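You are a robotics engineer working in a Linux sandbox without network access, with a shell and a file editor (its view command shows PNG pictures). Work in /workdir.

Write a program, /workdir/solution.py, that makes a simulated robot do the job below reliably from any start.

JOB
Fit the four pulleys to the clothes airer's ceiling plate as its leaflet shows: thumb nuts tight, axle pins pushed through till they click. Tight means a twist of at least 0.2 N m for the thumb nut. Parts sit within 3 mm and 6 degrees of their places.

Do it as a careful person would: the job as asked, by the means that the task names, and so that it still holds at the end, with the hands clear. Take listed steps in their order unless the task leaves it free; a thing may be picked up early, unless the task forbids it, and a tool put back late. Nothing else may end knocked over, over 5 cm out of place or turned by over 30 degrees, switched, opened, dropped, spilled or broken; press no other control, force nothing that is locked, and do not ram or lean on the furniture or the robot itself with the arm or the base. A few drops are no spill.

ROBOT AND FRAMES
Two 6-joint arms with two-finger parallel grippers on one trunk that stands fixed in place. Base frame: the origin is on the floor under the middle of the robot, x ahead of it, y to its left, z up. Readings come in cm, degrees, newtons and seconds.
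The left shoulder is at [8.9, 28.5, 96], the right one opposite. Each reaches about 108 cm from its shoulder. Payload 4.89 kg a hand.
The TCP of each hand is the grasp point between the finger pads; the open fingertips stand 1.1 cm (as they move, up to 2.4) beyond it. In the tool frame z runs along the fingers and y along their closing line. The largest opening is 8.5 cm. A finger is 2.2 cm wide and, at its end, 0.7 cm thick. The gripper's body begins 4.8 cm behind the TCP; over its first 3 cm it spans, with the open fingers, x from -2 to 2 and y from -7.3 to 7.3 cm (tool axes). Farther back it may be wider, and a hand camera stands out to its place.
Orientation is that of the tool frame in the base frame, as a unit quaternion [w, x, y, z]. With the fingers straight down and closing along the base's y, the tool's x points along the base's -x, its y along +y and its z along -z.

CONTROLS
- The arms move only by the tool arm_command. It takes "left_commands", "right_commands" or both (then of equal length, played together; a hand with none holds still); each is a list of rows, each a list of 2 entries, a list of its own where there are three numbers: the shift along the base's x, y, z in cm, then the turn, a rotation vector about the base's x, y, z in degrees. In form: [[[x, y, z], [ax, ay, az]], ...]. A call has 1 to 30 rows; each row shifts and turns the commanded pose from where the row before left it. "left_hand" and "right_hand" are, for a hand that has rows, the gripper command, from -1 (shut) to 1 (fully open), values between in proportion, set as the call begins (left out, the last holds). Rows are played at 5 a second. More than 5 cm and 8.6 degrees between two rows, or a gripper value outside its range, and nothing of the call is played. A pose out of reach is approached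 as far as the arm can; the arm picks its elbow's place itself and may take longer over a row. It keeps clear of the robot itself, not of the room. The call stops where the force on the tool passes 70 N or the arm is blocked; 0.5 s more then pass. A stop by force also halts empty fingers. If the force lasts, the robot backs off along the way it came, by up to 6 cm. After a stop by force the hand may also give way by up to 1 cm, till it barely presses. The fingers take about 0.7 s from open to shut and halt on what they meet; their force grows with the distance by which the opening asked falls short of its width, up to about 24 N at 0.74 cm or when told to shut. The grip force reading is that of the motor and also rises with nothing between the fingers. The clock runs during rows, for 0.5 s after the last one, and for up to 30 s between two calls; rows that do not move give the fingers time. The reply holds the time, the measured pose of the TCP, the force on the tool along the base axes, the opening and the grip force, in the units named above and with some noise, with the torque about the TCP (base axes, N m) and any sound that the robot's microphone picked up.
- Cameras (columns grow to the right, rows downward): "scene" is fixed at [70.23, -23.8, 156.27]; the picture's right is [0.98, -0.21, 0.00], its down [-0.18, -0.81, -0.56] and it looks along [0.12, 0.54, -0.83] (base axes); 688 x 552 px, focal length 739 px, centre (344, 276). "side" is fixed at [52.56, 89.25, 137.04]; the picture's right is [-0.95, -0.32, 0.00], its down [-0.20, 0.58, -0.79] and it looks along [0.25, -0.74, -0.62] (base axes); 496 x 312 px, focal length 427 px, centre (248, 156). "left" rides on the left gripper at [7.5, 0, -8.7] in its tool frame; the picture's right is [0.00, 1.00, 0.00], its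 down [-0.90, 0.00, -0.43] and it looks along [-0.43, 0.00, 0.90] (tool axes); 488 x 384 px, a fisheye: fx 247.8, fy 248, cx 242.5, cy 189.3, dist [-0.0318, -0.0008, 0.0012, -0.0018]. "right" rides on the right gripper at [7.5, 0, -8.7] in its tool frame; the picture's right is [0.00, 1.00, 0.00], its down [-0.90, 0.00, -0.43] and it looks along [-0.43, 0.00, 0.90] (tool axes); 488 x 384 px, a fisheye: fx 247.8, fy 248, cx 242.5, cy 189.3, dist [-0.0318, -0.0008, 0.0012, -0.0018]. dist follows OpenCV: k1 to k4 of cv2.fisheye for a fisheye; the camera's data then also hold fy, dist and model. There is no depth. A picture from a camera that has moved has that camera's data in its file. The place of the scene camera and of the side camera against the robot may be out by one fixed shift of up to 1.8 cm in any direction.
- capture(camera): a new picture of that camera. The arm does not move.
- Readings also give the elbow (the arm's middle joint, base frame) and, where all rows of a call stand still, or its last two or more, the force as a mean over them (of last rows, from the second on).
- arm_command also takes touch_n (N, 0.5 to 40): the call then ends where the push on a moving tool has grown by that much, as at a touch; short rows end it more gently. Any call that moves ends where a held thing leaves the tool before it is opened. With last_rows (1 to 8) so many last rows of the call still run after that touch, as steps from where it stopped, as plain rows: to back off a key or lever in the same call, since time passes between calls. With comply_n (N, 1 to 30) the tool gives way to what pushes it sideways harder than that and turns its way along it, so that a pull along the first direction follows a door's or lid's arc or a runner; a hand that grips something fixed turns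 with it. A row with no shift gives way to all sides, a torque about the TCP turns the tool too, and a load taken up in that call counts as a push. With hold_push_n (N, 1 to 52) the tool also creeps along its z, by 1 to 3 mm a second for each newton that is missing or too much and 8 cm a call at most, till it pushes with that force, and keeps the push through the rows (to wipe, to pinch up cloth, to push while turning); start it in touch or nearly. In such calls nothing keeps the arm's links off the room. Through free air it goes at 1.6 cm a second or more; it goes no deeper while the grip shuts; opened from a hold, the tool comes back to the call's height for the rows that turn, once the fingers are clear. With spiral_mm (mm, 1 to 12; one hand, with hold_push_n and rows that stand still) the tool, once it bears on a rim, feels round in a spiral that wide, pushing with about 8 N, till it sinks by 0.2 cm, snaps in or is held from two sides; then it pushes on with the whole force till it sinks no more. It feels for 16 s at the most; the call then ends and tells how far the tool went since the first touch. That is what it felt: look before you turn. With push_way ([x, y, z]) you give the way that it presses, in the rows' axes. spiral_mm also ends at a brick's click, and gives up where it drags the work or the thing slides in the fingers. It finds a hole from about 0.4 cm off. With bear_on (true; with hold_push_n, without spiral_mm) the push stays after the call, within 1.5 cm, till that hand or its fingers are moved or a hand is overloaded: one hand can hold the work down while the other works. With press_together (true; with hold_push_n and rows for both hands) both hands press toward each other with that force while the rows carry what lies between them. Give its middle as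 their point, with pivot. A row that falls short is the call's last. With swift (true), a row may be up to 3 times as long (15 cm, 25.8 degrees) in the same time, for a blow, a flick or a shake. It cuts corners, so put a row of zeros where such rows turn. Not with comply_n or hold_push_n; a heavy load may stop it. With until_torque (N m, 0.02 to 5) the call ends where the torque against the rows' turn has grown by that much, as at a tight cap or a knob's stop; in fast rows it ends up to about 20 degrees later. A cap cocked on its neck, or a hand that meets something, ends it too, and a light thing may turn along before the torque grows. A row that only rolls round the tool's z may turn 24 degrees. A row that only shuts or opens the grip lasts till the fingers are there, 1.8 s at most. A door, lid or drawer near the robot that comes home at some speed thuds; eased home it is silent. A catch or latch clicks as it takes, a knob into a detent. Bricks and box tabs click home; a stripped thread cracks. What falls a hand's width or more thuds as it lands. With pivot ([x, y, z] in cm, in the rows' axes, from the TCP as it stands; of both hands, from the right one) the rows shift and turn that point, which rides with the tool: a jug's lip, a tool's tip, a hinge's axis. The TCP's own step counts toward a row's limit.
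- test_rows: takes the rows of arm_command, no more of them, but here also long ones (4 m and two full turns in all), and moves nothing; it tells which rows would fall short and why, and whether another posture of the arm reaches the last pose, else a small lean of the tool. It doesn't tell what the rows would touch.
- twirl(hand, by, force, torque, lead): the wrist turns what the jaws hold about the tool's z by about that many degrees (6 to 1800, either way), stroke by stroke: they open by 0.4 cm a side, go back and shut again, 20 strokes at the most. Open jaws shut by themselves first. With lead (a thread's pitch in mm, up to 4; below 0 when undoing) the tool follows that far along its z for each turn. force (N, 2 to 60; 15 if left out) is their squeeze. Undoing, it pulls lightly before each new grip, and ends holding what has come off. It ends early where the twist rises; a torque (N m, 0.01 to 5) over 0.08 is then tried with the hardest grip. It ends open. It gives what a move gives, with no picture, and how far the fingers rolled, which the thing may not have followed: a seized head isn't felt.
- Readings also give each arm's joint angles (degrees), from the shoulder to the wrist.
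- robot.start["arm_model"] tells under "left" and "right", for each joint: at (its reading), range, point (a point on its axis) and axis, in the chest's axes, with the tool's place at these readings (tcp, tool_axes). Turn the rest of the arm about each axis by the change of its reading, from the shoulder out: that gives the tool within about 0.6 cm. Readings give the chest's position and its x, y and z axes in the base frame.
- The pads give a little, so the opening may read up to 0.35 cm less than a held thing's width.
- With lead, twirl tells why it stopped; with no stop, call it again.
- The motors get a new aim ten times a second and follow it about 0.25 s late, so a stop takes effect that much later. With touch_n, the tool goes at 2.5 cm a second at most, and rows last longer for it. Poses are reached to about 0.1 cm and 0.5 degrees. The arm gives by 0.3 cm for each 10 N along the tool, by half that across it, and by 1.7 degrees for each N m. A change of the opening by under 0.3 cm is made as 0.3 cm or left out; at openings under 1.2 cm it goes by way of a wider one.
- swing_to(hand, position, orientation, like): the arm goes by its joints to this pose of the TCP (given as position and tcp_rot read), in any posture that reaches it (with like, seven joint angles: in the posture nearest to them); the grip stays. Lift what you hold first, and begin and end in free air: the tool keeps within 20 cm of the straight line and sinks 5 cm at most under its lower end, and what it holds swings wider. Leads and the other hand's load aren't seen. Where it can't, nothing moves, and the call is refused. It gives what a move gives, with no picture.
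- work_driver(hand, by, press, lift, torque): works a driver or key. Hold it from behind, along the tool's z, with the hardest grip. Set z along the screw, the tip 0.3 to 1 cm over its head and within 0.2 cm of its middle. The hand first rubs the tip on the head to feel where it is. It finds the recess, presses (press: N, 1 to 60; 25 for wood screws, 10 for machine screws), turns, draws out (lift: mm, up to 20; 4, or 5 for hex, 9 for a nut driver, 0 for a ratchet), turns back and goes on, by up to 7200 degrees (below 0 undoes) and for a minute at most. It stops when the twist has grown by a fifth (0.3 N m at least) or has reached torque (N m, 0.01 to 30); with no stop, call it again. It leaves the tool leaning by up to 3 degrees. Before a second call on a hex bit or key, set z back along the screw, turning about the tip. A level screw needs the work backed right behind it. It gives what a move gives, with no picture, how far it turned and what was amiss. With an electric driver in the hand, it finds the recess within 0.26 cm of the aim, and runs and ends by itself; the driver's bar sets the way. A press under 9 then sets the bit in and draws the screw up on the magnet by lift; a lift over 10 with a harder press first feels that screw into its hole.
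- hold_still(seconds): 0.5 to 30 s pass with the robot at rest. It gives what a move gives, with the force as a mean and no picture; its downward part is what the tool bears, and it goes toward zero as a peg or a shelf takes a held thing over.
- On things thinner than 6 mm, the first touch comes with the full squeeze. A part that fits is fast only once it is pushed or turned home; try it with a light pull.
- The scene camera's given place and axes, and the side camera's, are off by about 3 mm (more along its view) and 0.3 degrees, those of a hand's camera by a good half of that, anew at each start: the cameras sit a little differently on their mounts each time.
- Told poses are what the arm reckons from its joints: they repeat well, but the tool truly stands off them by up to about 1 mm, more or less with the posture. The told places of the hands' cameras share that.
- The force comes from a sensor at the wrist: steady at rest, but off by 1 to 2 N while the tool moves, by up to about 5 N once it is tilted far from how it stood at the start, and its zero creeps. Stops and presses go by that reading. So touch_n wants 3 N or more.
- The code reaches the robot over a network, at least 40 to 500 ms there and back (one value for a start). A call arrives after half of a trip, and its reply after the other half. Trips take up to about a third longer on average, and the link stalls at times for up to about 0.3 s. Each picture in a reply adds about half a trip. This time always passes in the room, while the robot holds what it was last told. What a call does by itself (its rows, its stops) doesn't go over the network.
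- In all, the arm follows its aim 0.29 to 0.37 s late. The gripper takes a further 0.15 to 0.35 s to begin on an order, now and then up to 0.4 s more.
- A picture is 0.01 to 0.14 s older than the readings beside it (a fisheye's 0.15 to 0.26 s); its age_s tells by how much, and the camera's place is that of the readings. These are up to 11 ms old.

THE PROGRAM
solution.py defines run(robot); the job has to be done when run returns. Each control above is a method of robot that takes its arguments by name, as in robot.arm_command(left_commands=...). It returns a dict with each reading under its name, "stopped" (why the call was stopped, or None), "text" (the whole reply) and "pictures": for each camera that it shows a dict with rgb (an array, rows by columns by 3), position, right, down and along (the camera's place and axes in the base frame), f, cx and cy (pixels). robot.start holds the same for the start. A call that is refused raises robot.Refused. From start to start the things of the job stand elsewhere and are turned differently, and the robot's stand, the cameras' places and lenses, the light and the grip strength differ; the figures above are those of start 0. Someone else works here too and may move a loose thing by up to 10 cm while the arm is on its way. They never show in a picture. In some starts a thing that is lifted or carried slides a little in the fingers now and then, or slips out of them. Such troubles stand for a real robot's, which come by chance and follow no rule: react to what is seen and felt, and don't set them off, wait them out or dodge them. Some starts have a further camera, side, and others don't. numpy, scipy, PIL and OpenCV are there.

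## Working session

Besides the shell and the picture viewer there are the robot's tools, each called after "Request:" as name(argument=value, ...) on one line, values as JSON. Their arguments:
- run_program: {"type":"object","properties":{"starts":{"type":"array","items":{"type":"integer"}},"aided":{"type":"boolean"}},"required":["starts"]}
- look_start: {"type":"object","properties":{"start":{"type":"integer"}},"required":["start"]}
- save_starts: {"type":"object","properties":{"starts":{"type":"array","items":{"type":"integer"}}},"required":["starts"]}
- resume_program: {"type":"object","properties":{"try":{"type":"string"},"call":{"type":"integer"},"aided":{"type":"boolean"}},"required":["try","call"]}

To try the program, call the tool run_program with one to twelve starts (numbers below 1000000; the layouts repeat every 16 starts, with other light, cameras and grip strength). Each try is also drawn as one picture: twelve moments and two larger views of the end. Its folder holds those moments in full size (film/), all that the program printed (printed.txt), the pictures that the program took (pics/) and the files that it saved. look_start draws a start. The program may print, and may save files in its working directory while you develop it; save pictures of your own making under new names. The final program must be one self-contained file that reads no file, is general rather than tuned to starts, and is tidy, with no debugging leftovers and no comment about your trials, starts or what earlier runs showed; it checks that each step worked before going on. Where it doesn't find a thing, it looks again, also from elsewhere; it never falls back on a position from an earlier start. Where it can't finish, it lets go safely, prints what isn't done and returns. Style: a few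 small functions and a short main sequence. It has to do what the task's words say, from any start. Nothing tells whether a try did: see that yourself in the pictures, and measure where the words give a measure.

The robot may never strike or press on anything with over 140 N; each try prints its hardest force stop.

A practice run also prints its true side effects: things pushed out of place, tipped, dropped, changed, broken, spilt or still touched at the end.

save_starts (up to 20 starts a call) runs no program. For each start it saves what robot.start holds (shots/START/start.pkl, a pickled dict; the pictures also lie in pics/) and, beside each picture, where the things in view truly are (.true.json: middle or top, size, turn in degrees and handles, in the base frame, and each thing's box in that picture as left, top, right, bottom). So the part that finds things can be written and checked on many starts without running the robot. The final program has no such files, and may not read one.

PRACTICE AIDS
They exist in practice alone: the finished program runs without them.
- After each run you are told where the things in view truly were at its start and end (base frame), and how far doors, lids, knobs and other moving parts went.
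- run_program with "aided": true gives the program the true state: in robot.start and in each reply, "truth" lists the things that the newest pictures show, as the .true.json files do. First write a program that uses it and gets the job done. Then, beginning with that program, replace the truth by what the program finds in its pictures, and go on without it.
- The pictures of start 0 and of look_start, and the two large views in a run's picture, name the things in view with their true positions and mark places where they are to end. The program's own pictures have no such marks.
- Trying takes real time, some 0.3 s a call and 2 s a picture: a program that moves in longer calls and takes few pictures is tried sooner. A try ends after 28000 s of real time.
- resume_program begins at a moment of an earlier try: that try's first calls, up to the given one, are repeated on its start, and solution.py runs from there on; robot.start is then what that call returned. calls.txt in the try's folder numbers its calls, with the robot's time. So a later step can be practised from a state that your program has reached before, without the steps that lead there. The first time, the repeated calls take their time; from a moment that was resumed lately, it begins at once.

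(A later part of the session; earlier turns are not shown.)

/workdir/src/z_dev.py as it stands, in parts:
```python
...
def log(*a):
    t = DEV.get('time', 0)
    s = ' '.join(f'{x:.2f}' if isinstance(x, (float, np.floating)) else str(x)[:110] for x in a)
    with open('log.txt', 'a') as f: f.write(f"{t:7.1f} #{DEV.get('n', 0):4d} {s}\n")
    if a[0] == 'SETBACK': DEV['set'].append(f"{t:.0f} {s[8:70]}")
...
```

View /workdir/v/s.png

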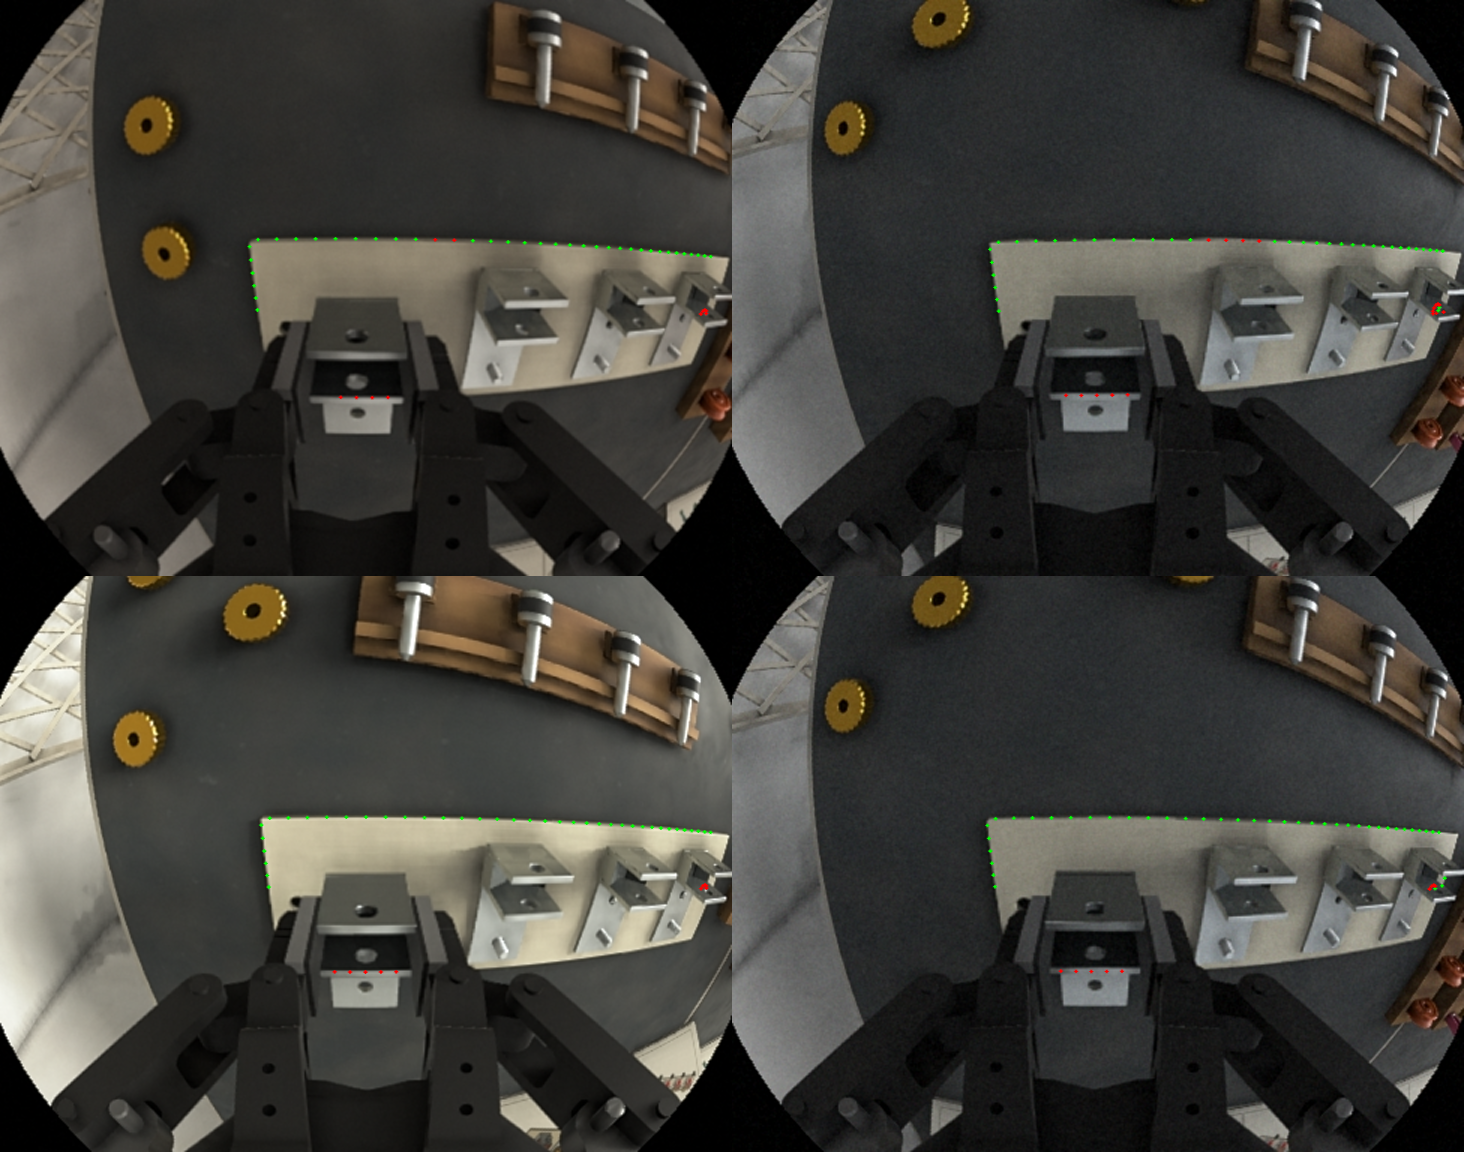

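```bash
cd /workdir/runs && for s in 306; do sed -n '/STEP set wheel 1/,/STEP fit axle pin 1/p' 020_start$s/log.txt | cut -c1-150 | grep -v "search\|spot\|width\|carry" | head -90; done
```

```text
  775.7 # 380 STEP set wheel 1
  782.8 # 384 take wheel [80.69 40.32 76.1 ] 7.38 [ 0. -0.  0.] [0.03 0.   0.01] [0.3 1.  0.4]
  785.3 # 386    TRUE gripped wheel [ 0.01 -0.02  0.  ] yaw -0.38 tilt 90 [72.5, 76.2]
  789.5 # 389 plate [82.63 18.91 72.41] -0.54 0.76
  789.5 # 389 held wheel [0.03 0.12 0.  ] 0.84
  789.5 # 389    TRUE held wheel [-0.02 -0.05 -0.01] yaw 0.30 tilt 90 [77.2, 81.0]
  795.1 # 393   lower [ 0.   -0.06  2.67] [-0.3 -0.4 -0.4] True
  796.1 # 394   lower [-0.01 -0.04  2.49] [ 2.3 -0.2 -0.2] False
  797.2 # 395   lower [ 0.   -0.06  2.19] [ 0.5 -0.3  0. ] False
  798.2 # 396   lower [ 0.01 -0.08  1.96] [ 0.2 -0.2 -0.5] False
  799.3 # 397   lower [ 0.02 -0.05  1.68] [ 0.3 -0.5  0. ] False
  800.4 # 398   lower [ 0.01 -0.05  1.46] [ 0.1 -0.1  0.3] False
  801.4 # 399   lower [ 0.01 -0.06  1.19] [ 0.   0.  -0.2] False
  802.4 # 400   lower [ 0.02 -0.07  1.  ] [-0.1 -0.1  0.1] False
  803.5 # 401   lower [ 0.03 -0.05  0.71] [-0.2  0.2  0. ] False
  804.6 # 402 SETBACK set wheel 1 the wheel did not go down into its place
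  804.6 # 402 STEP set wheel 1
  852.0 # 424 take wheel [80.6  40.38 76.1 ] 7.10 [ 0. -0.  0.] [0.01 0.02 0.  ] [ 0.6  1.  -0.5]
  853.8 # 426    TRUE gripped wheel [0.   0.01 0.  ] yaw -0.10 tilt 90 [72.5, 76.3]
  857.8 # 429 plate [82.67 18.9  72.39] -0.46 0.77
  857.8 # 429 held wheel [ 0.01  0.09 -0.  ] 0.86
  857.8 # 429    TRUE held wheel [-0.09 -0.01  0.03] yaw 0.35 tilt 90 [77.2, 80.9]
  863.9 # 432   lower [0.03 0.04 0.37] [ 0.1 -0.3  1.5] True
  864.9 # 433   lower [0.03 0.04 0.36] [-0.8  0.7  4.8] False
  865.9 # 434   lower [0.04 0.05 0.35] [-1.1  0.5  4.3] False
  867.0 # 435   lower [0.03 0.05 0.35] [-0.5  1.3  6.6] False
  868.1 # 436   lower [0.03 0.06 0.35] [ 0.  -1.2  6.5] False
  885.1 # 437   spiral time: 885.1
left_position: [80.61, 29.73, 76.99]
left_tcp_rot: [-0.001, -0.011, 1.0, 0.0]
left_ft_force: [-4.7 , -1.7, 8.8]
left_mean force: [-0.57, -0.54, 7.72]
left_ft_torque: [-0.25, 0.13, -0.14]
left_  a turn about the tool's z of: [170.0, -170.0]
the left tool went since the first touch: [0.07, 0.04, 0.05]
ch est position: [-0.03, 0.0, 96.0]
chest axes: [[1.0, 0.0, 0.0003], [0.0, 1.0, 0.0001], [-0.0003, -0.0001, 1.0]]
  885.1 # 437   lower [0.12 0.1  0.4 ] [-5.1 -3.   9.3] False
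  886.2 # 438   lower [0.09 0.08 0.38] [-2.  -3.6  5.9] False
  887.2 # 439   lower [0.09 0.06 0.37] [-0.1 -1.8  5.4] False
  888.3 # 440   lower [0.1  0.03 0.35] [-1.4 -0.5  5.2] False
  889.3 # 441 SETBACK set wheel 1 the wheel did not go down into its place
  889.3 # 441 STEP set wheel 1
  924.4 # 459 move left [81.89 40.54 74.16] [-1.    0.   -0.02] to [73.89 32.54 72.63] [-1.  0.  0.] -0.46 [ 0.01  1.11 -0.  ]
  942.3 # 463 take wheel [81.46 40.96 76.11] -44.22 [-0.01  0.01  0.  ] [0.05 0.   0.05] [-0.3  0.7 -0.1]
  944.9 # 465    TRUE gripped wheel [-0.04 -0.05  0.04] yaw 52.05 tilt 0 [73.5, 74.8]
  980.9 # 483 move left [74.01 32.54 72.7 ] [-1.    0.    0.05] to [74.01 32.54 73.85] [0. 0. 1.] -135.46 [ 43.73 -44.45   0.  ]
  996.9 # 488 take wheel [74.16 32.3  74.72] 125.03 [20.6  14.16 -0.  ] [-0.03  0.01  0.  ] [ 0.3  1.6 -0.7]
  998.7 # 490    TRUE gripped wheel [-0.    0.    0.03] yaw -83.74 tilt 0 [72.0, 73.3]
 1055.3 # 515 take wheel [74.3  32.38 75.55] 47.37 [ 0. -0.  0.] [-0.   -0.08  0.06] [ 0.5  1.1 -0.3]
 1057.8 # 517    TRUE gripped wheel [-0.2  -0.    0.05] yaw -9.37 tilt 90 [72.0, 75.7]
 1062.0 # 520 plate [82.65 18.86 72.4 ] -0.18 0.75
 1062.0 # 520 held wheel [-0.11  0.13  0.  ] 0.83
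 1062.0 # 520    TRUE held wheel [-0.21 -0.02 -0.01] yaw -31.64 tilt 90 [77.2, 81.0]
 1068.6 # 523   lower [0.04 0.05 0.06] [-0.3  0.6  0.8] True
 1071.9 # 526 plate [82.64 18.85 72.48] -0.40 0.88
 1071.9 # 526 placed wheel [-0.    0.08  0.  ] 0.95
 1071.9 # 526    TRUE placed wheel [-0.07 -0.07  0.  ] yaw 0.40 tilt 90 [73.0, 76.9]
 1071.9 # 526 STEP set wheel 2
 1077.6 # 530 take wheel [75.81 39.69 76.1 ] 6.90 [ 0. -0.  0.] [-0.02 -0.01  0.03] [ 0.6  1.2 -0.4]
 1080.2 # 532    TRUE gripped wheel [-0.12 -0.07  0.  ] yaw 0.10 tilt 90 [72.5, 76.3]
 1084.8 # 535 plate [82.63 18.85 72.41] -0.44 0.71
 1084.8 # 535 held wheel [-0.03  0.08  0.  ] 0.80
 1084.8 # 535    TRUE held wheel [-0.12 -0.06 -0.02] yaw 0.09 tilt 90 [77.2, 81.0]
 1092.2 # 539   lower [0.07 0.04 0.03] [ 0.2 -0.6  2.5] False
 1095.3 # 542 plate [82.66 18.85 72.45] -0.25 0.86
 1095.3 # 542 placed wheel [-0.01  0.03  0.  ] 0.91
 1095.3 # 542    TRUE placed wheel [-0.12 -0.06  0.  ] yaw -0.75 tilt 90 [73.0, 76.8]
 1095.3 # 542 STEP set wheel 3
 1101.2 # 546 take wheel [70.77 39.06 76.1 ] 8.23 [ 0. -0.  0.] [0.03 0.02 0.  ] [0.8 1.2 0.2]
 1103.7 # 548    TRUE gripped wheel [-0.08 -0.06  0.  ] yaw -0.23 tilt 90 [72.5, 76.2]
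 1109.0 # 551 plate [82.59 18.85 72.41] -0.26 0.67
 1109.0 # 551 held wheel [-0.05  0.11 -0.  ] 0.55
 1109.0 # 551    TRUE held wheel [-0.03 -0.04 -0.05] yaw -0.20 tilt 90 [77.2, 81.0]
 1116.8 # 555   lower [ 0.01 -0.03  0.14] [0.2 0.4 1.5] True
 1117.8 # 556   lower [ 0.02 -0.02  0.13] [-0.5  1.2  4.2] False
 1118.9 # 557   lower [0.01 0.06 0.1 ] [-0.6  1.3  4.1] False
 1122.4 # 560 plate [82.65 18.86 72.46] 0.01 0.83
 1122.4 # 560 placed wheel [-0.01  0.03  0.  ] 0.91
 1122.4 # 560    TRUE placed wheel [-0.1  -0.06  0.  ] yaw -0.01 tilt 90 [73.0, 76.8]
 1122.4 # 560 STEP set wheel 4
 1131.1 # 566 take wheel [85.58 41.01 76.1 ] 8.88 [ 0. -0.  0.] [-0.02  0.    0.03] [ 0.4  1.  -0.1]
 1133.6 # 568    TRUE gripped wheel [ 0.02 -0.01  0.  ] yaw -0.88 tilt 90 [72.5, 76.2]
 1139.8 # 571 plate [82.56 18.85 72.47] -0.28 0.72
 1139.8 # 571 held wheel [ 0.04  0.09 -0.  ] 0.90
 1139.8 # 571    TRUE held wheel [ 0.   -0.02 -0.06] yaw -0.93 tilt 90 [77.1, 80.9]
 1144.0 # 574   lower [ 0.07 -0.03  2.69] [2.6 0.5 0.1] True
 1145.0 # 575   lower [ 0.08 -0.06  2.61] [ 2.4 -0.2  0.9] False
 1146.0 # 576   lower [ 0.08 -0.05  2.34] [ 1.9 -0.1  0.8] False
 1147.1 # 577   lower [ 0.09 -0.06  2.14] [ 0.5 -0.2  0.2] False
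```

```bash
cd /workdir/runs && python - <<'EOF'
import re,glob,numpy as np
np.set_printoptions(suppress=True,precision=2,linewidth=200)
for tag in ('gripped yoke','held yoke','placed yoke','gripped thumb nut','held thumb nut','placed thumb nut','gripped wheel','held wheel','placed wheel','gripped axle pin','held axle pin','inserted axle pin'):
    V=[]
    for f in sorted(glob.glob('020_*/log.txt')):
        for l in open(f):
            if 'TRUE '+tag in l:
                v=[float(x) for x in re.findall(r'-?\d+\.\d*',l.split(tag)[1])][:4]
                if np.abs(v[:3]).max()<0.7: V.append(v)
    V=np.array(V); print(tag,len(V),'mean',V.mean(0),'sd',V.std(0),'max',np.abs(V).max(0))
for tag in ('placed yoke','placed thumb nut','placed wheel','held yoke','held thumb nut','held wheel','held axle pin'):
    Q=[float(l.split()[-1]) for f in glob.glob('020_*/log.txt') for l in open(f) if tag in l and 'TRUE' not in l]
    print(tag,np.sort(Q)[:12],np.median(Q))
Zs=[float(re.findall(r'-?\d+\.\d*',l.split('plate')[1])[2]) for f in glob.glob('020_*/log.txt') for l in open(f) if ' plate [' in l]
Qs=[float(l.split()[-1]) for f in glob.glob('020_*/log.txt') for l in open(f) if ' plate [' in l]
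print(len(Zs),np.sort(Zs)[:10],np.sort(Zs)[-20:],np.sort(Qs)[:20])
EOF
```

```text
gripped yoke 55 mean [-0.02  0.01 -0.02  0.01] sd [0.09 0.05 0.06 0.37] max [0.22 0.11 0.16 0.82]
held yoke 51 mean [-0.01  0.   -0.02 -0.08] sd [0.1  0.05 0.06 0.38] max [0.21 0.11 0.17 1.02]
placed yoke 48 mean [-0.01  0.   -0.02 -0.07] sd [0.1  0.1  0.06 0.43] max [0.27 0.22 0.16 0.9 ]
gripped thumb nut 51 mean [ 0.01  0.01 -0.02  7.39] sd [ 0.07  0.05  0.06 98.43] max [  0.22   0.11   0.16 178.  ]
held thumb nut 48 mean [ 0.02  0.   -0.01 12.62] sd [  0.06   0.05   0.08 100.5 ] max [  0.15   0.12   0.23 176.  ]
placed thumb nut 48 mean [-0.04 -0.   -0.02 12.73] sd [  0.1    0.08   0.06 100.29] max [  0.21   0.21   0.16 175.  ]
gripped wheel 55 mean [-0.05  0.01 -0.02 -0.84] sd [ 0.08  0.05  0.06 13.35] max [ 0.2   0.12  0.16 83.74]
held wheel 53 mean [-0.04  0.02 -0.05 -0.65] sd [0.1  0.05 0.1  4.38] max [ 0.22  0.1   0.45 31.64]
placed wheel 48 mean [-0.01  0.   -0.02 -0.02] sd [0.11 0.1  0.06 0.77] max [0.22 0.23 0.16 3.46]
gripped axle pin 35 mean [-0.02  0.02 -0.02  0.13] sd [0.1  0.05 0.07 0.44] max [0.19 0.12 0.16 0.96]
held axle pin 34 mean [-0.02  0.02 -0.01  0.16] sd [0.09 0.05 0.09 0.57] max [0.17 0.13 0.2  1.19]
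inserted axle pin 1 mean [-0.66  0.17 -0.09  0.96] sd [0. 0. 0. 0.] max [0.66 0.17 0.09 0.96]
placed yoke [0.19 0.5  0.53 0.53 0.53 0.54 0.55 0.57 0.58 0.62 0.62 0.62] 0.71
placed thumb nut [0.83 0.84 0.87 0.87 0.87 0.87 0.89 0.89 0.9  0.9  0.9  0.9 ] 0.97
placed wheel [0.68 0.73 0.74 0.82 0.82 0.82 0.86 0.86 0.86 0.86 0.86 0.86] 0.91
held yoke [0.45 0.48 0.83 0.87 0.89 0.89 0.89 0.91 0.91 0.91 0.91 0.91] 0.93
held thumb nut [0.55 0.59 0.59 0.61 0.65 0.65 0.65 0.67 0.67 0.67 0.67 0.67] 0.735
held wheel [0.14 0.5  0.55 0.55 0.58 0.59 0.62 0.62 0.66 0.67 0.67 0.67] 0.77
held axle pin [0.47 0.47 0.5  0.5  0.53 0.56 0.56 0.57 0.59 0.59 0.59 0.59] 0.66
579 [72.31 72.31 72.31 72.31 72.32 72.32 72.33 72.33 72.33 72.33] [72.61 72.61 72.62 72.62 72.63 72.64 72.64 72.64 72.65 72.65 72.66 72.67 72.68 72.68 72.74 72.89 72.98 73.   73.09 73.1 ] [0.67 0.67 0.68 0.68 0.69 0.69 0.7  0.7  0.7  0.71 0.71 0.71 0.71 0.71 0.72 0.72 0.72 0.72 0.72 0.72]
```

```bash
cd /workdir/runs && for s in 307 314; do echo == $s; grep -B28 -A45 "SETBACK fit axle pin 2" 020_start$s/log.txt | cut -c1-150 | grep -v "search\|spot\|width\|carry\|squeeze" | head -60; done; grep "TRUE placed wheel" 020_start307/log.txt 020_start314/log.txt
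```

```text
== 307
 1063.8 # 486   pin 1.88 [-1.22  0.77  0.  ] [-1.88 -0.01  0.  ]
 1065.3 # 487   pin 1.73 [-3.19 -0.37  0.9 ] [-1.73  0.02  0.01]
 1066.8 # 488   pin 1.43 [-2.8  -0.16  0.8 ] [-1.43  0.02 -0.01]
 1068.4 # 489   pin 1.24 [-2.41  0.65  0.2 ] [-1.24  0.01  0.02]
 1069.9 # 490   pin 1.01 [-5.31  0.49  0.2 ] [-1.01 -0.    0.01]
 1071.4 # 491   pin 0.92 [-9.92  0.89  1.1 ] [-0.92  0.03  0.04]
 1076.2 # 495    TRUE inserted axle pin [-0.97 -0.04 -0.06] yaw 0.24 tilt 90 [74.1, 75.9]
 1081.0 # 497 plate [86.67 17.74 72.54] -1.22 0.98
 1098.7 # 504    HEARD : snap
 1104.5 # 508    TRUE clicked axle pin [ 0.13  0.01 -0.06] yaw -0.78 tilt 90 [74.1, 75.9]
 1104.5 # 508 STEP fit axle pin 2
 1107.1 # 510 plate [86.83 17.72 72.56] -1.87 0.89
 1118.4 # 515 take axle pin [73.87 22.41 75.43] 7.61 [ 0. -0.  0.] [-0.04  0.04  0.  ] [1.  0.1 0.8]
 1120.3 # 517    TRUE gripped axle pin [-0.02  0.01 -0.1 ] yaw 0.39 tilt 90 [72.8, 74.2]
 1124.8 # 520 held axle pin [0.   0.03 0.  ] 0.62
 1124.8 # 520    TRUE held axle pin [-0.04  0.04 -0.18] yaw 0.91 tilt 90 [75.0, 76.8]
 1127.1 # 521   pin 3.09 [0. 0. 0.] [-3.09 -0.05 -0.  ]
 1128.6 # 522   pin 2.82 [-0.11  0.3  -0.4 ] [-2.82 -0.08 -0.03]
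 1130.1 # 523   pin 2.62 [-1.01  0.37 -0.6 ] [-2.62  0.02 -0.04]
 1131.7 # 524   pin 2.61 [-8.35  1.53  1.4 ] [-2.61  0.03 -0.03]
 1133.2 # 525   pin 2.54 [-16.51   3.06   2.6 ] [-2.54  0.04 -0.03]
 1134.8 # 526 SETBACK fit axle pin 2 the axle pin did not go through
 1134.8 # 526 STEP fit axle pin 2
 1193.3 # 548 plate [86.95 17.75 72.51] -2.04 0.97
 1202.5 # 551 hold [ 0.03 -0.03 -0.13] [ 0.9 -0.3  1.4]
 1209.6 # 555   hold [ 0.03 -0.04 -0.15] [-2.1 -1.4 36.3]
 1213.9 # 557 plate [86.89 17.72 72.54] -2.07 0.86
 1225.1 # 562 take axle pin [73.95 22.44 75.43] 8.19 [ 0. -0.  0.] [ 0.01  0.07 -0.01] [ 0.6 -0.2  0.8]
 1227.0 # 564    TRUE gripped axle pin [-0.1  -0.05 -0.1 ] yaw -0.19 tilt 90 [72.8, 74.2]
 1231.6 # 567 held axle pin [-0.01  0.08  0.  ] 0.66
 1231.6 # 567    TRUE held axle pin [-0.12 -0.04 -0.12] yaw 0.26 tilt 90 [75.1, 76.9]
 1235.3 # 569   pin 3.08 [0. 0. 0.] [-3.08 -0.02  0.02]
 1236.9 # 570   pin 2.85 [ 0.3  -0.09 -0.2 ] [-2.85  0.09 -0.02]
 1238.4 # 571   pin 2.63 [-2.43  0.91  0.2 ] [-2.63  0.04 -0.02]
 1240.0 # 572   pin 2.60 [-10.49   2.32   2.  ] [-2.6   0.1  -0.02]
 1241.7 # 573   pin 2.12 [ 0.3   0.01 -0.6 ] [-2.12  0.1   0.04]
 1243.2 # 574   pin 1.99 [-4.3   2.65  0.4 ] [-1.99  0.14  0.02]
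 1244.8 # 575   pin 1.76 [-4.04  0.95  0.1 ] [-1.76  0.17  0.05]
 1246.3 # 576   pin 1.45 [-2.17 -0.78 -1.9 ] [-1.45  0.17  0.04]
 1247.8 # 577   pin 1.13 [-3.74  0.97 -0.2 ] [-1.13  0.17  0.03]
 1249.4 # 578   pin 1.02 [-7.74  1.02  0.6 ] [-1.02  0.15  0.06]
 1254.2 # 582    TRUE inserted axle pin [-1.09  0.05 -0.06] yaw 0.07 tilt 90 [74.1, 75.9]
 1259.0 # 584 plate [86.89 17.73 72.55] -2.09 0.85
 1276.9 # 591    HEARD : snap
 1282.7 # 595    TRUE clicked axle pin [-0.2   0.07 -0.06] yaw 0.09 tilt 90 [74.1, 75.9]
 1282.7 # 595 STEP fit axle pin 3
 1293.9 # 599 plate [86.94 17.77 72.5 ] -2.07 0.94
 1303.1 # 602 hold [ 0.01 -0.04 -0.1 ] [1.4 0.8 1.1]
 1309.9 # 606   hold [-0.02 -0.06 -0.12] [-1.9 -1.1 37.4]
 1313.9 # 608 plate [86.9  17.71 72.53] -2.10 0.85
 1326.8 # 614 take axle pin [75.33 12.62 75.43] 8.23 [ 0. -0.  0.] [-0.01  0.05  0.03] [ 0.7 -0.1  1. ]
 1328.9 # 616    TRUE gripped axle pin [-0.07  5.07 -0.1 ] yaw -0.23 tilt 90 [72.8, 74.2]
 1333.4 # 619 held axle pin [0.03 0.06 0.  ] 0.72
 1333.4 # 619    TRUE held axle pin [-4.18  3.98 -1.28] yaw 10.02 tilt 90 [72.8, 74.2]
== 314
  923.4 # 462   pin 1.68 [-1.15  1.56  0.9 ] [-1.68  0.06  0.1 ]
  924.8 # 463   pin 1.55 [-4.39  2.55 -0.6 ] [-1.55  0.08  0.13]
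  926.0 # 464   pin 1.29 [-4.28  2.36 -0.8 ] [-1.29  0.09  0.08]
  927.6 # 465   pin 0.95 [-2.18 -0.57 -0.9 ] [-0.95  0.09  0.09]
  928.9 # 466   pin 0.73 [-4.43  0.75  0.8 ] [-0.73  0.08  0.06]
  933.0 # 470    TRUE inserted axle pin [-0.66  0.17 -0.09] yaw 0.96 tilt 93 [73.9, 75.9]
  937.4 # 472 plate [71.52 17.67 72.46] -2.76 0.91
  950.6 # 477    HEARD : snap
  956.5 # 481    TRUE clicked axle pin [0.08 0.12 0.01] yaw 0.76 tilt 90 [74.2, 75.8]
  956.5 # 481 STEP fit axle pin 2
  958.4 # 483 plate [71.51 17.63 72.45] -2.80 0.89
  971.0 # 490 take axle pin [59.16 18.83 75.36] 12.04 [ 0. -0.  0.] [-0.06  0.06 -0.03] [ 0.1 -0.5 -0.7]
  973.0 # 492    TRUE gripped axle pin [ 0.13  0.05 -0.03] yaw 0.96 tilt 90 [72.8, 74.2]
  977.0 # 495 held axle pin [-0.02 -0.09  0.  ] 0.50
  977.0 # 495    TRUE held axle pin [ 0.03  0.09 -0.07] yaw 0.97 tilt 90 [75.1, 76.8]
  978.7 # 496   pin 3.13 [0. 0. 0.] [-3.13  0.03  0.01]
  980.1 # 497   pin 2.90 [ 0.61 -0.27 -0.8 ] [-2.9  -0.07 -0.01]
  981.5 # 498   pin 2.64 [ 0.69  0.13 -0.4 ] [-2.64 -0.01 -0.05]
  982.8 # 499   pin 2.52 [-4.42  2.29  1.  ] [-2.52 -0.01 -0.06]
  984.1 # 500   pin 2.50 [-7.93  0.51  1.7 ] [-2.5   0.01 -0.02]
  985.4 # 501   pin 2.49 [-15.     1.77   3.  ] [-2.49  0.03 -0.01]
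  986.7 # 502 SETBACK fit axle pin 2 the axle pin did not go through
  986.7 # 502 STEP fit axle pin 2
 1041.0 # 524 plate [71.56 17.59 72.43] -2.72 0.97
 1051.6 # 529 hold [-0.01 -0.01 -0.08] [0.6 0.1 0.4]
 1057.2 # 533   hold [-0.03 -0.03 -0.1 ] [-0.9 -1.5 37.4]
 1061.0 # 535 plate [71.52 17.62 72.41] -2.79 0.88
 1071.1 # 540 take axle pin [59.16 19.06 75.36] 12.58 [ 0. -0.  0.] [ 0.02 -0.03  0.01] [ 0.5 -0.6 -1.2]
 1072.8 # 542    TRUE gripped axle pin [ 0.12  0.09 -0.03] yaw 0.42 tilt 90 [72.7, 74.3]
 1076.8 # 545 held axle pin [ 0.07 -0.08  0.  ] 0.59
 1076.8 # 545    TRUE held axle pin [0.14 0.1  0.06] yaw 0.67 tilt 90 [75.1, 77.0]
 1081.2 # 548   pin 3.03 [0. 0. 0.] [-3.03  0.02 -0.02]
 1082.5 # 549   pin 2.83 [-0.73  0.67 -0.1 ] [-2.83 -0.02 -0.02]
 1083.8 # 550   pin 2.62 [-0.73  0.67  0.  ] [-2.62  0.01 -0.05]
 1085.2 # 551   pin 2.30 [-0.3   0.09  1.  ] [-2.3   0.    0.02]
 1086.5 # 552   pin 2.06 [-0.7  -0.03  1.  ] [-2.06  0.06 -0.01]
 1087.8 # 553   pin 1.91 [-0.62  0.37 -0.6 ] [-1.91 -0.01  0.03]
 1089.1 # 554   pin 1.72 [-4.1  2.   1.4] [-1.72  0.03  0.01]
 1090.4 # 555   pin 1.44 [-2.75 -1.14 -1.5 ] [-1.44  0.05  0.01]
 1091.8 # 556   pin 1.13 [-3.2  -0.06  0.5 ] [-1.13  0.05 -0.  ]
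 1093.1 # 557   pin 0.98 [-6.2  2.   1.8] [-0.98  0.03  0.01]
 1094.6 # 558   pin 0.94 [-8.69 -0.32  1.1 ] [-0.94  0.04  0.03]
 1098.7 # 562    TRUE inserted axle pin [-0.88  0.21  0.01] yaw -0.21 tilt 90 [74.0, 75.9]
 1103.1 # 564 plate [71.46 17.63 72.46] -2.77 0.86
 1119.1 # 571    HEARD : snap
 1124.5 # 575    TRUE clicked axle pin [0.08 0.15 0.01] yaw 0.77 tilt 90 [74.0, 75.9]
 1124.5 # 575 STEP fit axle pin 3
 1134.3 # 579 plate [71.57 17.63 72.43] -2.74 0.92
 1142.4 # 582 hold [ 0.01  0.   -0.08] [0.2 0.  0.4]
 1148.0 # 586   hold [-0.04 -0.04 -0.1 ] [-0.3 -0.8 38.7]
 1151.8 # 588 plate [71.5  17.65 72.47] -2.73 0.90
 1163.3 # 594 take axle pin [60.21 14.02 75.36] 12.12 [ 0. -0.  0.] [ 0.03 -0.01 -0.04] [ 0.3 -0.3 -0.7]
 1165.2 # 596    TRUE gripped axle pin [ 0.06  0.05 -0.03] yaw 0.88 tilt 90 [72.8, 74.3]
 1169.3 # 599 held axle pin [ 0.13 -0.09  0.  ] 0.59
020_start307/log.txt:  834.5 # 366    TRUE placed wheel [-0.05 -0.09 -0.1 ] yaw -1.70 tilt 90 [73.0, 76.8]
020_start307/log.txt:  946.2 # 423    TRUE placed wheel [-0.09  0.01 -0.1 ] yaw 0.28 tilt 90 [73.0, 76.8]
020_start307/log.txt:  980.9 # 442    TRUE placed wheel [ 0.11 -0.11 -0.1 ] yaw 0.18 tilt 90 [73.0, 76.8]
020_start307/log.txt: 1011.3 # 458    TRUE placed wheel [-0.06 -0.01 -0.1 ] yaw 0.14 tilt 90 [73.0, 76.8]
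020_start314/log.txt:  792.4 # 382    TRUE placed wheel [ 0.19  0.17 -0.03] yaw -0.01 tilt 90 [73.0, 76.8]
020_start314/log.txt:  818.0 # 398    TRUE placed wheel [ 0.14  0.14 -0.03] yaw -0.07 tilt 90 [73.0, 76.8]
020_start314/log.txt:  844.8 # 414    TRUE placed wheel [ 0.1   0.14 -0.03] yaw 0.02 tilt 90 [73.0, 76.9]
020_start314/log.txt:  872.3 # 430    TRUE placed wheel [ 0.12  0.15 -0.03] yaw 0.01 tilt 90 [72.9, 76.9]
```

```bash
cd /workdir/runs && for s in 304 309 315; do echo == $s; sed -n '/STEP tighten thumb nut 1/,/STEP set wheel 1/p' 020_start$s/log.txt | cut -c1-150 | grep  "twist\|STEP" | head -70; done;  grep -h "twist " 020_start3{05,06,07,10,13,14,17,18,19}/log.txt | cut -c14-90 | head -60
```

```text
== 304
  726.2 # 364 STEP tighten thumb nut 1
  757.2 # 382   twist 0.32 False -30.15 [ 4.2  0.6 -0.4] 21.6
  770.8 # 391   twist 0.30 False -29.74 [ 2.1  0.2 -0.2] 22.1
  782.0 # 399   twist 0.27 True -13.69 [-4.6  0.9  2. ] 22.0
  786.6 # 403    TRUE twisted thumb nut [-0.13 -0.06 -0.56] yaw 173.00 tilt 0 [72.7, 74.1]
  786.6 # 403 STEP tighten thumb nut 2
  797.2 # 410   twist 0.32 False -29.72 [-0.6  0.5  0. ] 22.2
  812.9 # 420   twist 0.30 False -29.72 [4.  1.2 0.2] 21.8
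  825.3 # 429   twist 0.27 True -4.37 [-0.8  0.5  0. ] 21.5
  829.7 # 433    TRUE twisted thumb nut [-0.06 -0.06 -0.56] yaw 153.00 tilt 0 [72.7, 74.1]
  829.7 # 433 STEP tighten thumb nut 3
  841.5 # 442   twist 0.32 False -30.01 [ 2.  -0.1 -2. ] 21.7
  857.8 # 452   twist 0.30 False -29.53 [-2.3  0.4  0.7] 21.5
  872.3 # 462   twist 0.27 False -29.28 [-1.1  1.  -0.1] 21.7
  886.8 # 472   twist 0.25 False -29.44 [-2.6  0.3  4.1] 22.1
  890.6 # 475 STEP tighten thumb nut 3
  928.9 # 498   twist 0.32 False -29.48 [-2.9 -0.7 -0.3] 21.5
  945.9 # 508   twist 0.30 False -29.64 [ 1.7  2.3 -0.2] 21.5
  960.5 # 518   twist 0.27 False -29.32 [-2.7  1.   0.1] 21.8
  973.4 # 526   twist 0.25 False -29.48 [-2.4 -0.1 -1.1] 21.5
  977.1 # 529 STEP tighten thumb nut 3
 1017.0 # 553   twist 0.32 False -29.32 [-2.3 -0.7  0.7] 21.7
 1029.5 # 561   twist 0.30 False -29.48 [-2.2 -0.5 -0.2] 21.7
 1045.9 # 571   twist 0.27 False -29.80 [-2.6 -0.7  0.8] 22.1
 1056.4 # 579   twist 0.25 True -1.84 [-3.8 -0.4  1.9] 21.7
 1061.7 # 583    TRUE twisted thumb nut [-0.18 -0.04 -0.56] yaw -25.00 tilt 0 [72.7, 74.1]
 1061.7 # 583 STEP tighten thumb nut 4
 1071.1 # 590   twist 0.32 False -29.34 [-3.  -0.3  0.9] 21.8
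 1083.9 # 598   twist 0.30 False -29.67 [-2.4 -0.3  0.3] 21.6
 1098.9 # 608   twist 0.27 False -29.83 [0.5 0.1 0. ] 22.1
 1111.2 # 616   twist 0.25 False -29.92 [-3.3 -0.6  0.2] 21.8
 1114.8 # 619 STEP tighten thumb nut 4
 1154.9 # 643   twist 0.32 False -29.42 [-2.3 -0.5  1.3] 21.9
 1166.6 # 652   twist 0.30 True -1.63 [-4.  -0.6  1.9] 21.9
 1171.6 # 656    TRUE twisted thumb nut [-0.09 -0.07 -0.56] yaw -114.00 tilt 0 [72.7, 74.1]
 1171.6 # 656 STEP free the plate
 1180.3 # 660 STEP set wheel 1
== 309
  739.9 # 304 STEP tighten thumb nut 1
  775.2 # 323   twist 0.32 False -29.71 [0.9 1.3 1.1] 25.6
  791.4 # 333   twist 0.30 False -29.96 [ 0.  -0.6  0.4] 26.4
  806.6 # 343   twist 0.27 True -12.27 [-1.6 -1.   2.2] 25.6
  811.3 # 347    TRUE twisted thumb nut [ 0.    0.04 -0.67] yaw -158.00 tilt 0 [72.7, 74.1]
  811.3 # 347 STEP tighten thumb nut 2
  823.3 # 354   twist 0.32 False -29.55 [4.1 0.  0.5] 26.0
  838.1 # 363   twist 0.30 False -29.62 [0.3 0.2 0.3] 25.5
  854.1 # 373   twist 0.27 False -29.39 [0.7 0.3 0.1] 25.2
  870.3 # 383   twist 0.25 False -29.46 [ 1.4 -0.1 -0.1] 26.1
  874.5 # 386 STEP tighten thumb nut 2
  915.5 # 408   twist 0.32 False -29.70 [5.2 0.1 1. ] 26.2
  931.9 # 418   twist 0.30 False -29.45 [-0.5 -1.   0.5] 25.7
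  945.6 # 427   twist 0.27 True -3.72 [-2.  -0.8  2.1] 25.6
  951.1 # 431    TRUE twisted thumb nut [ 0.01  0.02 -0.67] yaw 3.00 tilt 0 [72.7, 74.1]
  951.1 # 431 STEP tighten thumb nut 3
  963.1 # 438   twist 0.32 False -29.53 [0.9 0.2 0.8] 25.9
  978.3 # 447   twist 0.30 False -29.69 [ 0.3 -0.3  0.7] 25.3
  990.5 # 455   twist 0.27 True -3.79 [-0.6  0.6  0.8] 25.1
  996.8 # 459    TRUE twisted thumb nut [-0.02  0.06 -0.67] yaw 152.00 tilt 0 [72.7, 74.1]
  996.8 # 459 STEP tighten thumb nut 4
 1010.0 # 468   twist 0.32 False -29.62 [-0.9  0.9  0.2] 26.2
 1025.1 # 476   twist 0.30 False -29.87 [-1.1 -0.4  0.5] 25.9
 1037.4 # 484   twist 0.27 True -5.19 [0.8 0.  0.7] 26.2
 1042.1 # 488    TRUE twisted thumb nut [-0.18  0.11 -0.67] yaw -61.00 tilt 0 [72.7, 74.1]
 1042.1 # 488 STEP free the plate
 1051.5 # 492 STEP set wheel 1
== 315
  713.9 # 343 STEP tighten thumb nut 1
  750.4 # 363   twist 0.32 True -14.48 [-1.2 -0.3 -0.4] 25.9
  755.9 # 367    TRUE twisted thumb nut [-0.11 -0.05 -0.63] yaw 21.00 tilt 0 [72.7, 74.1]
  755.9 # 367 STEP tighten thumb nut 2
  768.5 # 374   twist 0.32 False -29.90 [-0.1  0.3 -0.6] 25.7
  781.5 # 382   twist 0.30 True -6.67 [ 0.3  0.3 -0.5] 25.4
  786.3 # 386    TRUE twisted thumb nut [-0.04 -0.04 -0.63] yaw 118.00 tilt 0 [72.7, 74.1]
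  786.3 # 386 STEP tighten thumb nut 3
  800.0 # 395   twist 0.32 False -29.75 [ 1.3 -0.2 -0.5] 25.7
  814.9 # 405   twist 0.30 True -8.08 [ 1.4 -0.4 -0.5] 25.9
  819.7 # 409    TRUE twisted thumb nut [-0.19  0.   -0.63] yaw 83.00 tilt 0 [72.7, 74.1]
  819.7 # 409 STEP tighten thumb nut 4
  833.4 # 417   twist 0.32 False -30.19 [ 0.2  2.5 -5.4] 26.3
  850.0 # 427   twist 0.30 True -12.97 [-0.1  0.1  0.4] 26.3
  854.9 # 431    TRUE twisted thumb nut [-0.12  0.01 -0.63] yaw -11.00 tilt 0 [72.7, 74.1]
  854.9 # 431 STEP free the plate
  864.5 # 435 STEP set wheel 1
   twist 0.32 True -3.34 [-1.7  0.7  0.4] 39.8
   twist 0.32 True -23.23 [ 0.4  1.3 -0.1] 39.9
   twist 0.32 False -29.56 [-1.3  1.7  0.1] 39.2
   twist 0.30 True -4.02 [-0.5  1.5 -0.3] 39.8
   twist 0.32 True -17.99 [-0.1  1.3  0.5] 39.4
   twist 0.32 True -7.16 [-0.2 -0.1  2.7] 44.4
   twist 0.32 True -11.50 [0.5 1.2 0.7] 44.7
   twist 0.32 True -18.74 [-2.5  1.2  2.3] 45.3
   twist 0.32 False -30.18 [-1.5 -0.2 -0.1] 44.5
   twist 0.30 True -7.27 [-3.1  2.5  8.3] 44.7
   twist 0.32 True -28.89 [-2.8 -0.1  2.8] 37.7
   twist 0.32 True -18.72 [1.1 1.2 1.2] 37.9
   twist 0.32 True -18.77 [-3.3  0.9  7.3] 37.6
   twist 0.32 True -18.62 [1.1 0.8 0.5] 37.4
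   twist 0.32 True -27.32 [0.  0.3 2. ] 31.6
   twist 0.32 True -20.74 [ 0.5  0.3 -0.7] 31.9
   twist 0.32 False -29.62 [-1.2  0.1 -0.3] 32.0
   twist 0.30 True -1.65 [-0.9  0.4  0.4] 32.0
   twist 0.32 False -29.68 [-2.7  0.9 -0.3] 31.6
   twist 0.30 True -10.87 [ 1.4 -0.2 -0.4] 31.4
   twist 0.32 True -7.71 [-4.1 -1.9  3. ] 39.3
   twist 0.32 True -9.78 [1.4 0.1 0.5] 39.9
   twist 0.32 True -18.77 [-2.1  0.9  3.6] 39.9
   twist 0.32 True -19.50 [-0.5 -0.1  0.6] 39.6
   twist 0.32 True -11.47 [-4.2 -0.1  3. ] 41.4
   twist 0.32 True -14.34 [ 0.6 -0.5 -1.1] 41.9
   twist 0.32 False -29.78 [-1.7 -0.1 -0.2] 41.7
   twist 0.30 True -3.22 [ 0.7 -0.1  1.1] 41.8
   twist 0.32 True -18.64 [ 0.9 -1.1 -0.7] 41.5
   twist 0.32 True -27.07 [-2.6 -0.9 -0.1] 35.9
   twist 0.32 True -14.46 [-0.6  0.  -0.3] 35.8
   twist 0.32 True -15.79 [-0.7  0.  -0.9] 35.9
   twist 0.32 True -19.04 [-1.1  0.6 -0.3] 35.6
   twist 0.32 False -29.15 [ 3.6 -0.2  0.9] 43.8
   twist 0.30 True -2.33 [-4.8 -0.5  3.2] 43.6
   twist 0.32 True -13.18 [ 0.5 -0.2  0.1] 43.8
   twist 0.32 False -29.72 [-0.2  0.2  0.1] 43.7
   twist 0.30 True -4.21 [-3.  -0.3  5.2] 44.0
   twist 0.32 True -19.01 [ 0.2 -0.1  2.2] 43.6
   twist 0.32 True -7.75 [-3.  -1.2  4.4] 41.9
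   twist 0.32 True -13.19 [0.3 0.6 0.9] 41.9
   twist 0.32 True -16.57 [ 1.6 -0.2  0.1] 41.5
   twist 0.32 True -20.63 [-1.4  0.7  0.6] 41.6
```

```bash
cd /workdir/runs && python - <<'EOF'
import re,glob,numpy as np
for f in sorted(glob.glob('020_*/log.txt')):
    P,R,T=[],[],[];hd=0;g=0
    for l in open(f):
        if ' plate [' in l: hd=float(l.split()[-2])
        if '  twist' in l: g=float(l.split()[-1])
        for tag,L in (('placed thumb nut',P),('run down thumb nut',R),('twisted thumb nut',T)):
            if 'TRUE '+tag in l: L.append(float(l.split('yaw')[1].split()[0])-hd)
    w=lambda a:(np.array(a)+180)%360-180
    print(f[4:12],g,w(np.subtract(P,R)).round(),w(np.subtract(P,T)).round())
EOF
sed -n '/STEP screw thumb nut 1/,/STEP screw thumb nut 2/p' 020_start304/log.txt | cut -c1-150; grep -h "torque" 020_start304/printed.txt | head
```

```text
start304 21.9 [13. -6. 10. 11.] [15. 15. 21. 16.]
start305 39.4 [14.  2.  4.  4.] [21. 21. 25. 25.]
start306 44.7 [15. 51.  3.  5.] [23. 62. 26. 26.]
start307 37.4 [17. 45. 29.  2.] [37. 60. 51. 21.]
start309 26.2 [ 2. 10. 13.  1.] [17. 16. 15. 19.]
start310 31.4 [14.  1. -3.  2.] [19. 20. 22. 25.]
start313 39.6 [8. 5. 2. 2.] [20. 22. 27. 24.]
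start314 41.5 [9. 7. 7. 5.] [21. 21. 27. 28.]
start315 26.3 [ 7. -0.  1.  6.] [16. 16. 20. 22.]
start317 35.6 [-1. 10.  4. -2.] [19. 20. 21. 21.]
start318 43.6 [3. 8. 1. 1.] [22. 21. 24. 27.]
start319 41.6 [8. 3. 4. 4.] [20. 17. 28. 24.]
  265.1 # 161 STEP screw thumb nut 1 on
  266.8 # 163   spot thumb nut [88.19 10.58 72.66] 0.02 1.78
  271.1 # 166 take thumb nut [88.19 10.58 74.66] -19.98 [ 0. -0.  0.] [-0.02  0.04  0.04] [ 0.1  0.  -0.5]
  272.6 # 167   width 2.60 2.52
  272.6 # 168    TRUE gripped thumb nut [-0.18 -0.03  0.04] yaw 164.00 tilt 1 [72.0, 73.4]
  274.0 # 169 carry 0 0 0 0 0 0 0 0 0 0 0 0 0 0 0 0
  278.0 # 171 plate [78.58 26.35 72.36] 4.45 0.92
  278.0 # 171 held thumb nut [-0.04  0.04  0.  ] 0.61
  278.0 # 171    TRUE held thumb nut [-0.1  -0.03  0.02] yaw -172.00 tilt 1 [75.5, 77.0]
  282.3 # 174   lower [-0.02 -0.01 -0.05] [ 0.6 -0.3 -1.8] True
  285.2 # 177 plate [78.61 26.35 72.42] 4.46 0.99
  285.2 # 177 placed thumb nut [-0.05 -0.02  0.  ] 0.97
  285.2 # 177    TRUE placed thumb nut [-0.12 -0.09  0.04] yaw -172.00 tilt 0 [73.3, 74.7]
  286.4 # 179 plate [78.54 26.34 72.39] 4.42 0.98
  294.5 # 185   pinch [80.   37.27 75.39] [-0.8  0.   0.1] 2.52
  298.6 # 187   pinch [80.01 37.22 75.41] [ 0.2 -1.5  0.4] 2.52
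  302.3 # 188   stroke 324.00 True [80.03 37.27 75.3 ] [ 1.5 -2.2  1.4] [-0.06  0.12  0.03]
  308.9 # 190   pinch [80.   37.26 75.39] [-0.6 -2.7 -0.2] 2.57
  312.6 # 191   stroke 647.70 True [79.99 37.24 75.31] [-2.2  3.   1.2] [-0.07  0.06  0.03]
  319.2 # 193   pinch [80.04 37.22 75.41] [-0.2  2.3  0.6] 2.6
  323.4 # 194   stroke 972.50 True [80.03 37.25 75.31] [-2.4  2.3  0.9] [0.02 0.01 0.03]
  329.6 # 196   pinch [80.04 37.17 75.39] [-0.2  0.  -0.4] 2.57
  333.3 # 197   stroke 1296.80 True [80.03 37.18 75.29] [-0.3 -0.9 -0.2] [ 0.09 -0.06  0.03]
  339.5 # 199   pinch [80.01 37.17 75.39] [ 0.  -0.1 -0.2] 2.52
  343.6 # 200   stroke 1621.10 True [79.99 37.16 75.29] [ 0.4 -0.1 -0.5] [0.08 0.06 0.03]
  349.8 # 202   pinch [80.03 37.16 75.38] [ 0.3 -0.6  0.4] 2.52
  353.6 # 203   stroke 1944.60 True [80.02 37.18 75.31] [0.5 0.  0. ] [-0.02  0.12  0.04]
  359.8 # 205   pinch [79.98 37.16 75.38] [-0.8 -0.5 -0.2] 2.57
  365.2 # 206   stroke 2164.70 False [79.99 37.15 75.28] [-0.2 -0.3 -1.1] [ 0.05  0.03 -0.01]
  370.4 # 208   pinch [79.99 37.17 75.42] [0.3 0.2 0.5] 2.57
  371.4 # 209   stroke 2173.20 False [80.   37.16 75.42] [ 0.6 -0.2 -0.2] [ 0.04 -0.06 -0.18]
  374.2 # 212    TRUE run down thumb nut [-0.06 -0.18 -0.56] yaw 175.00 tilt 0 [72.7, 74.1]
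  374.2 # 212 STEP screw thumb nut 2 on
```

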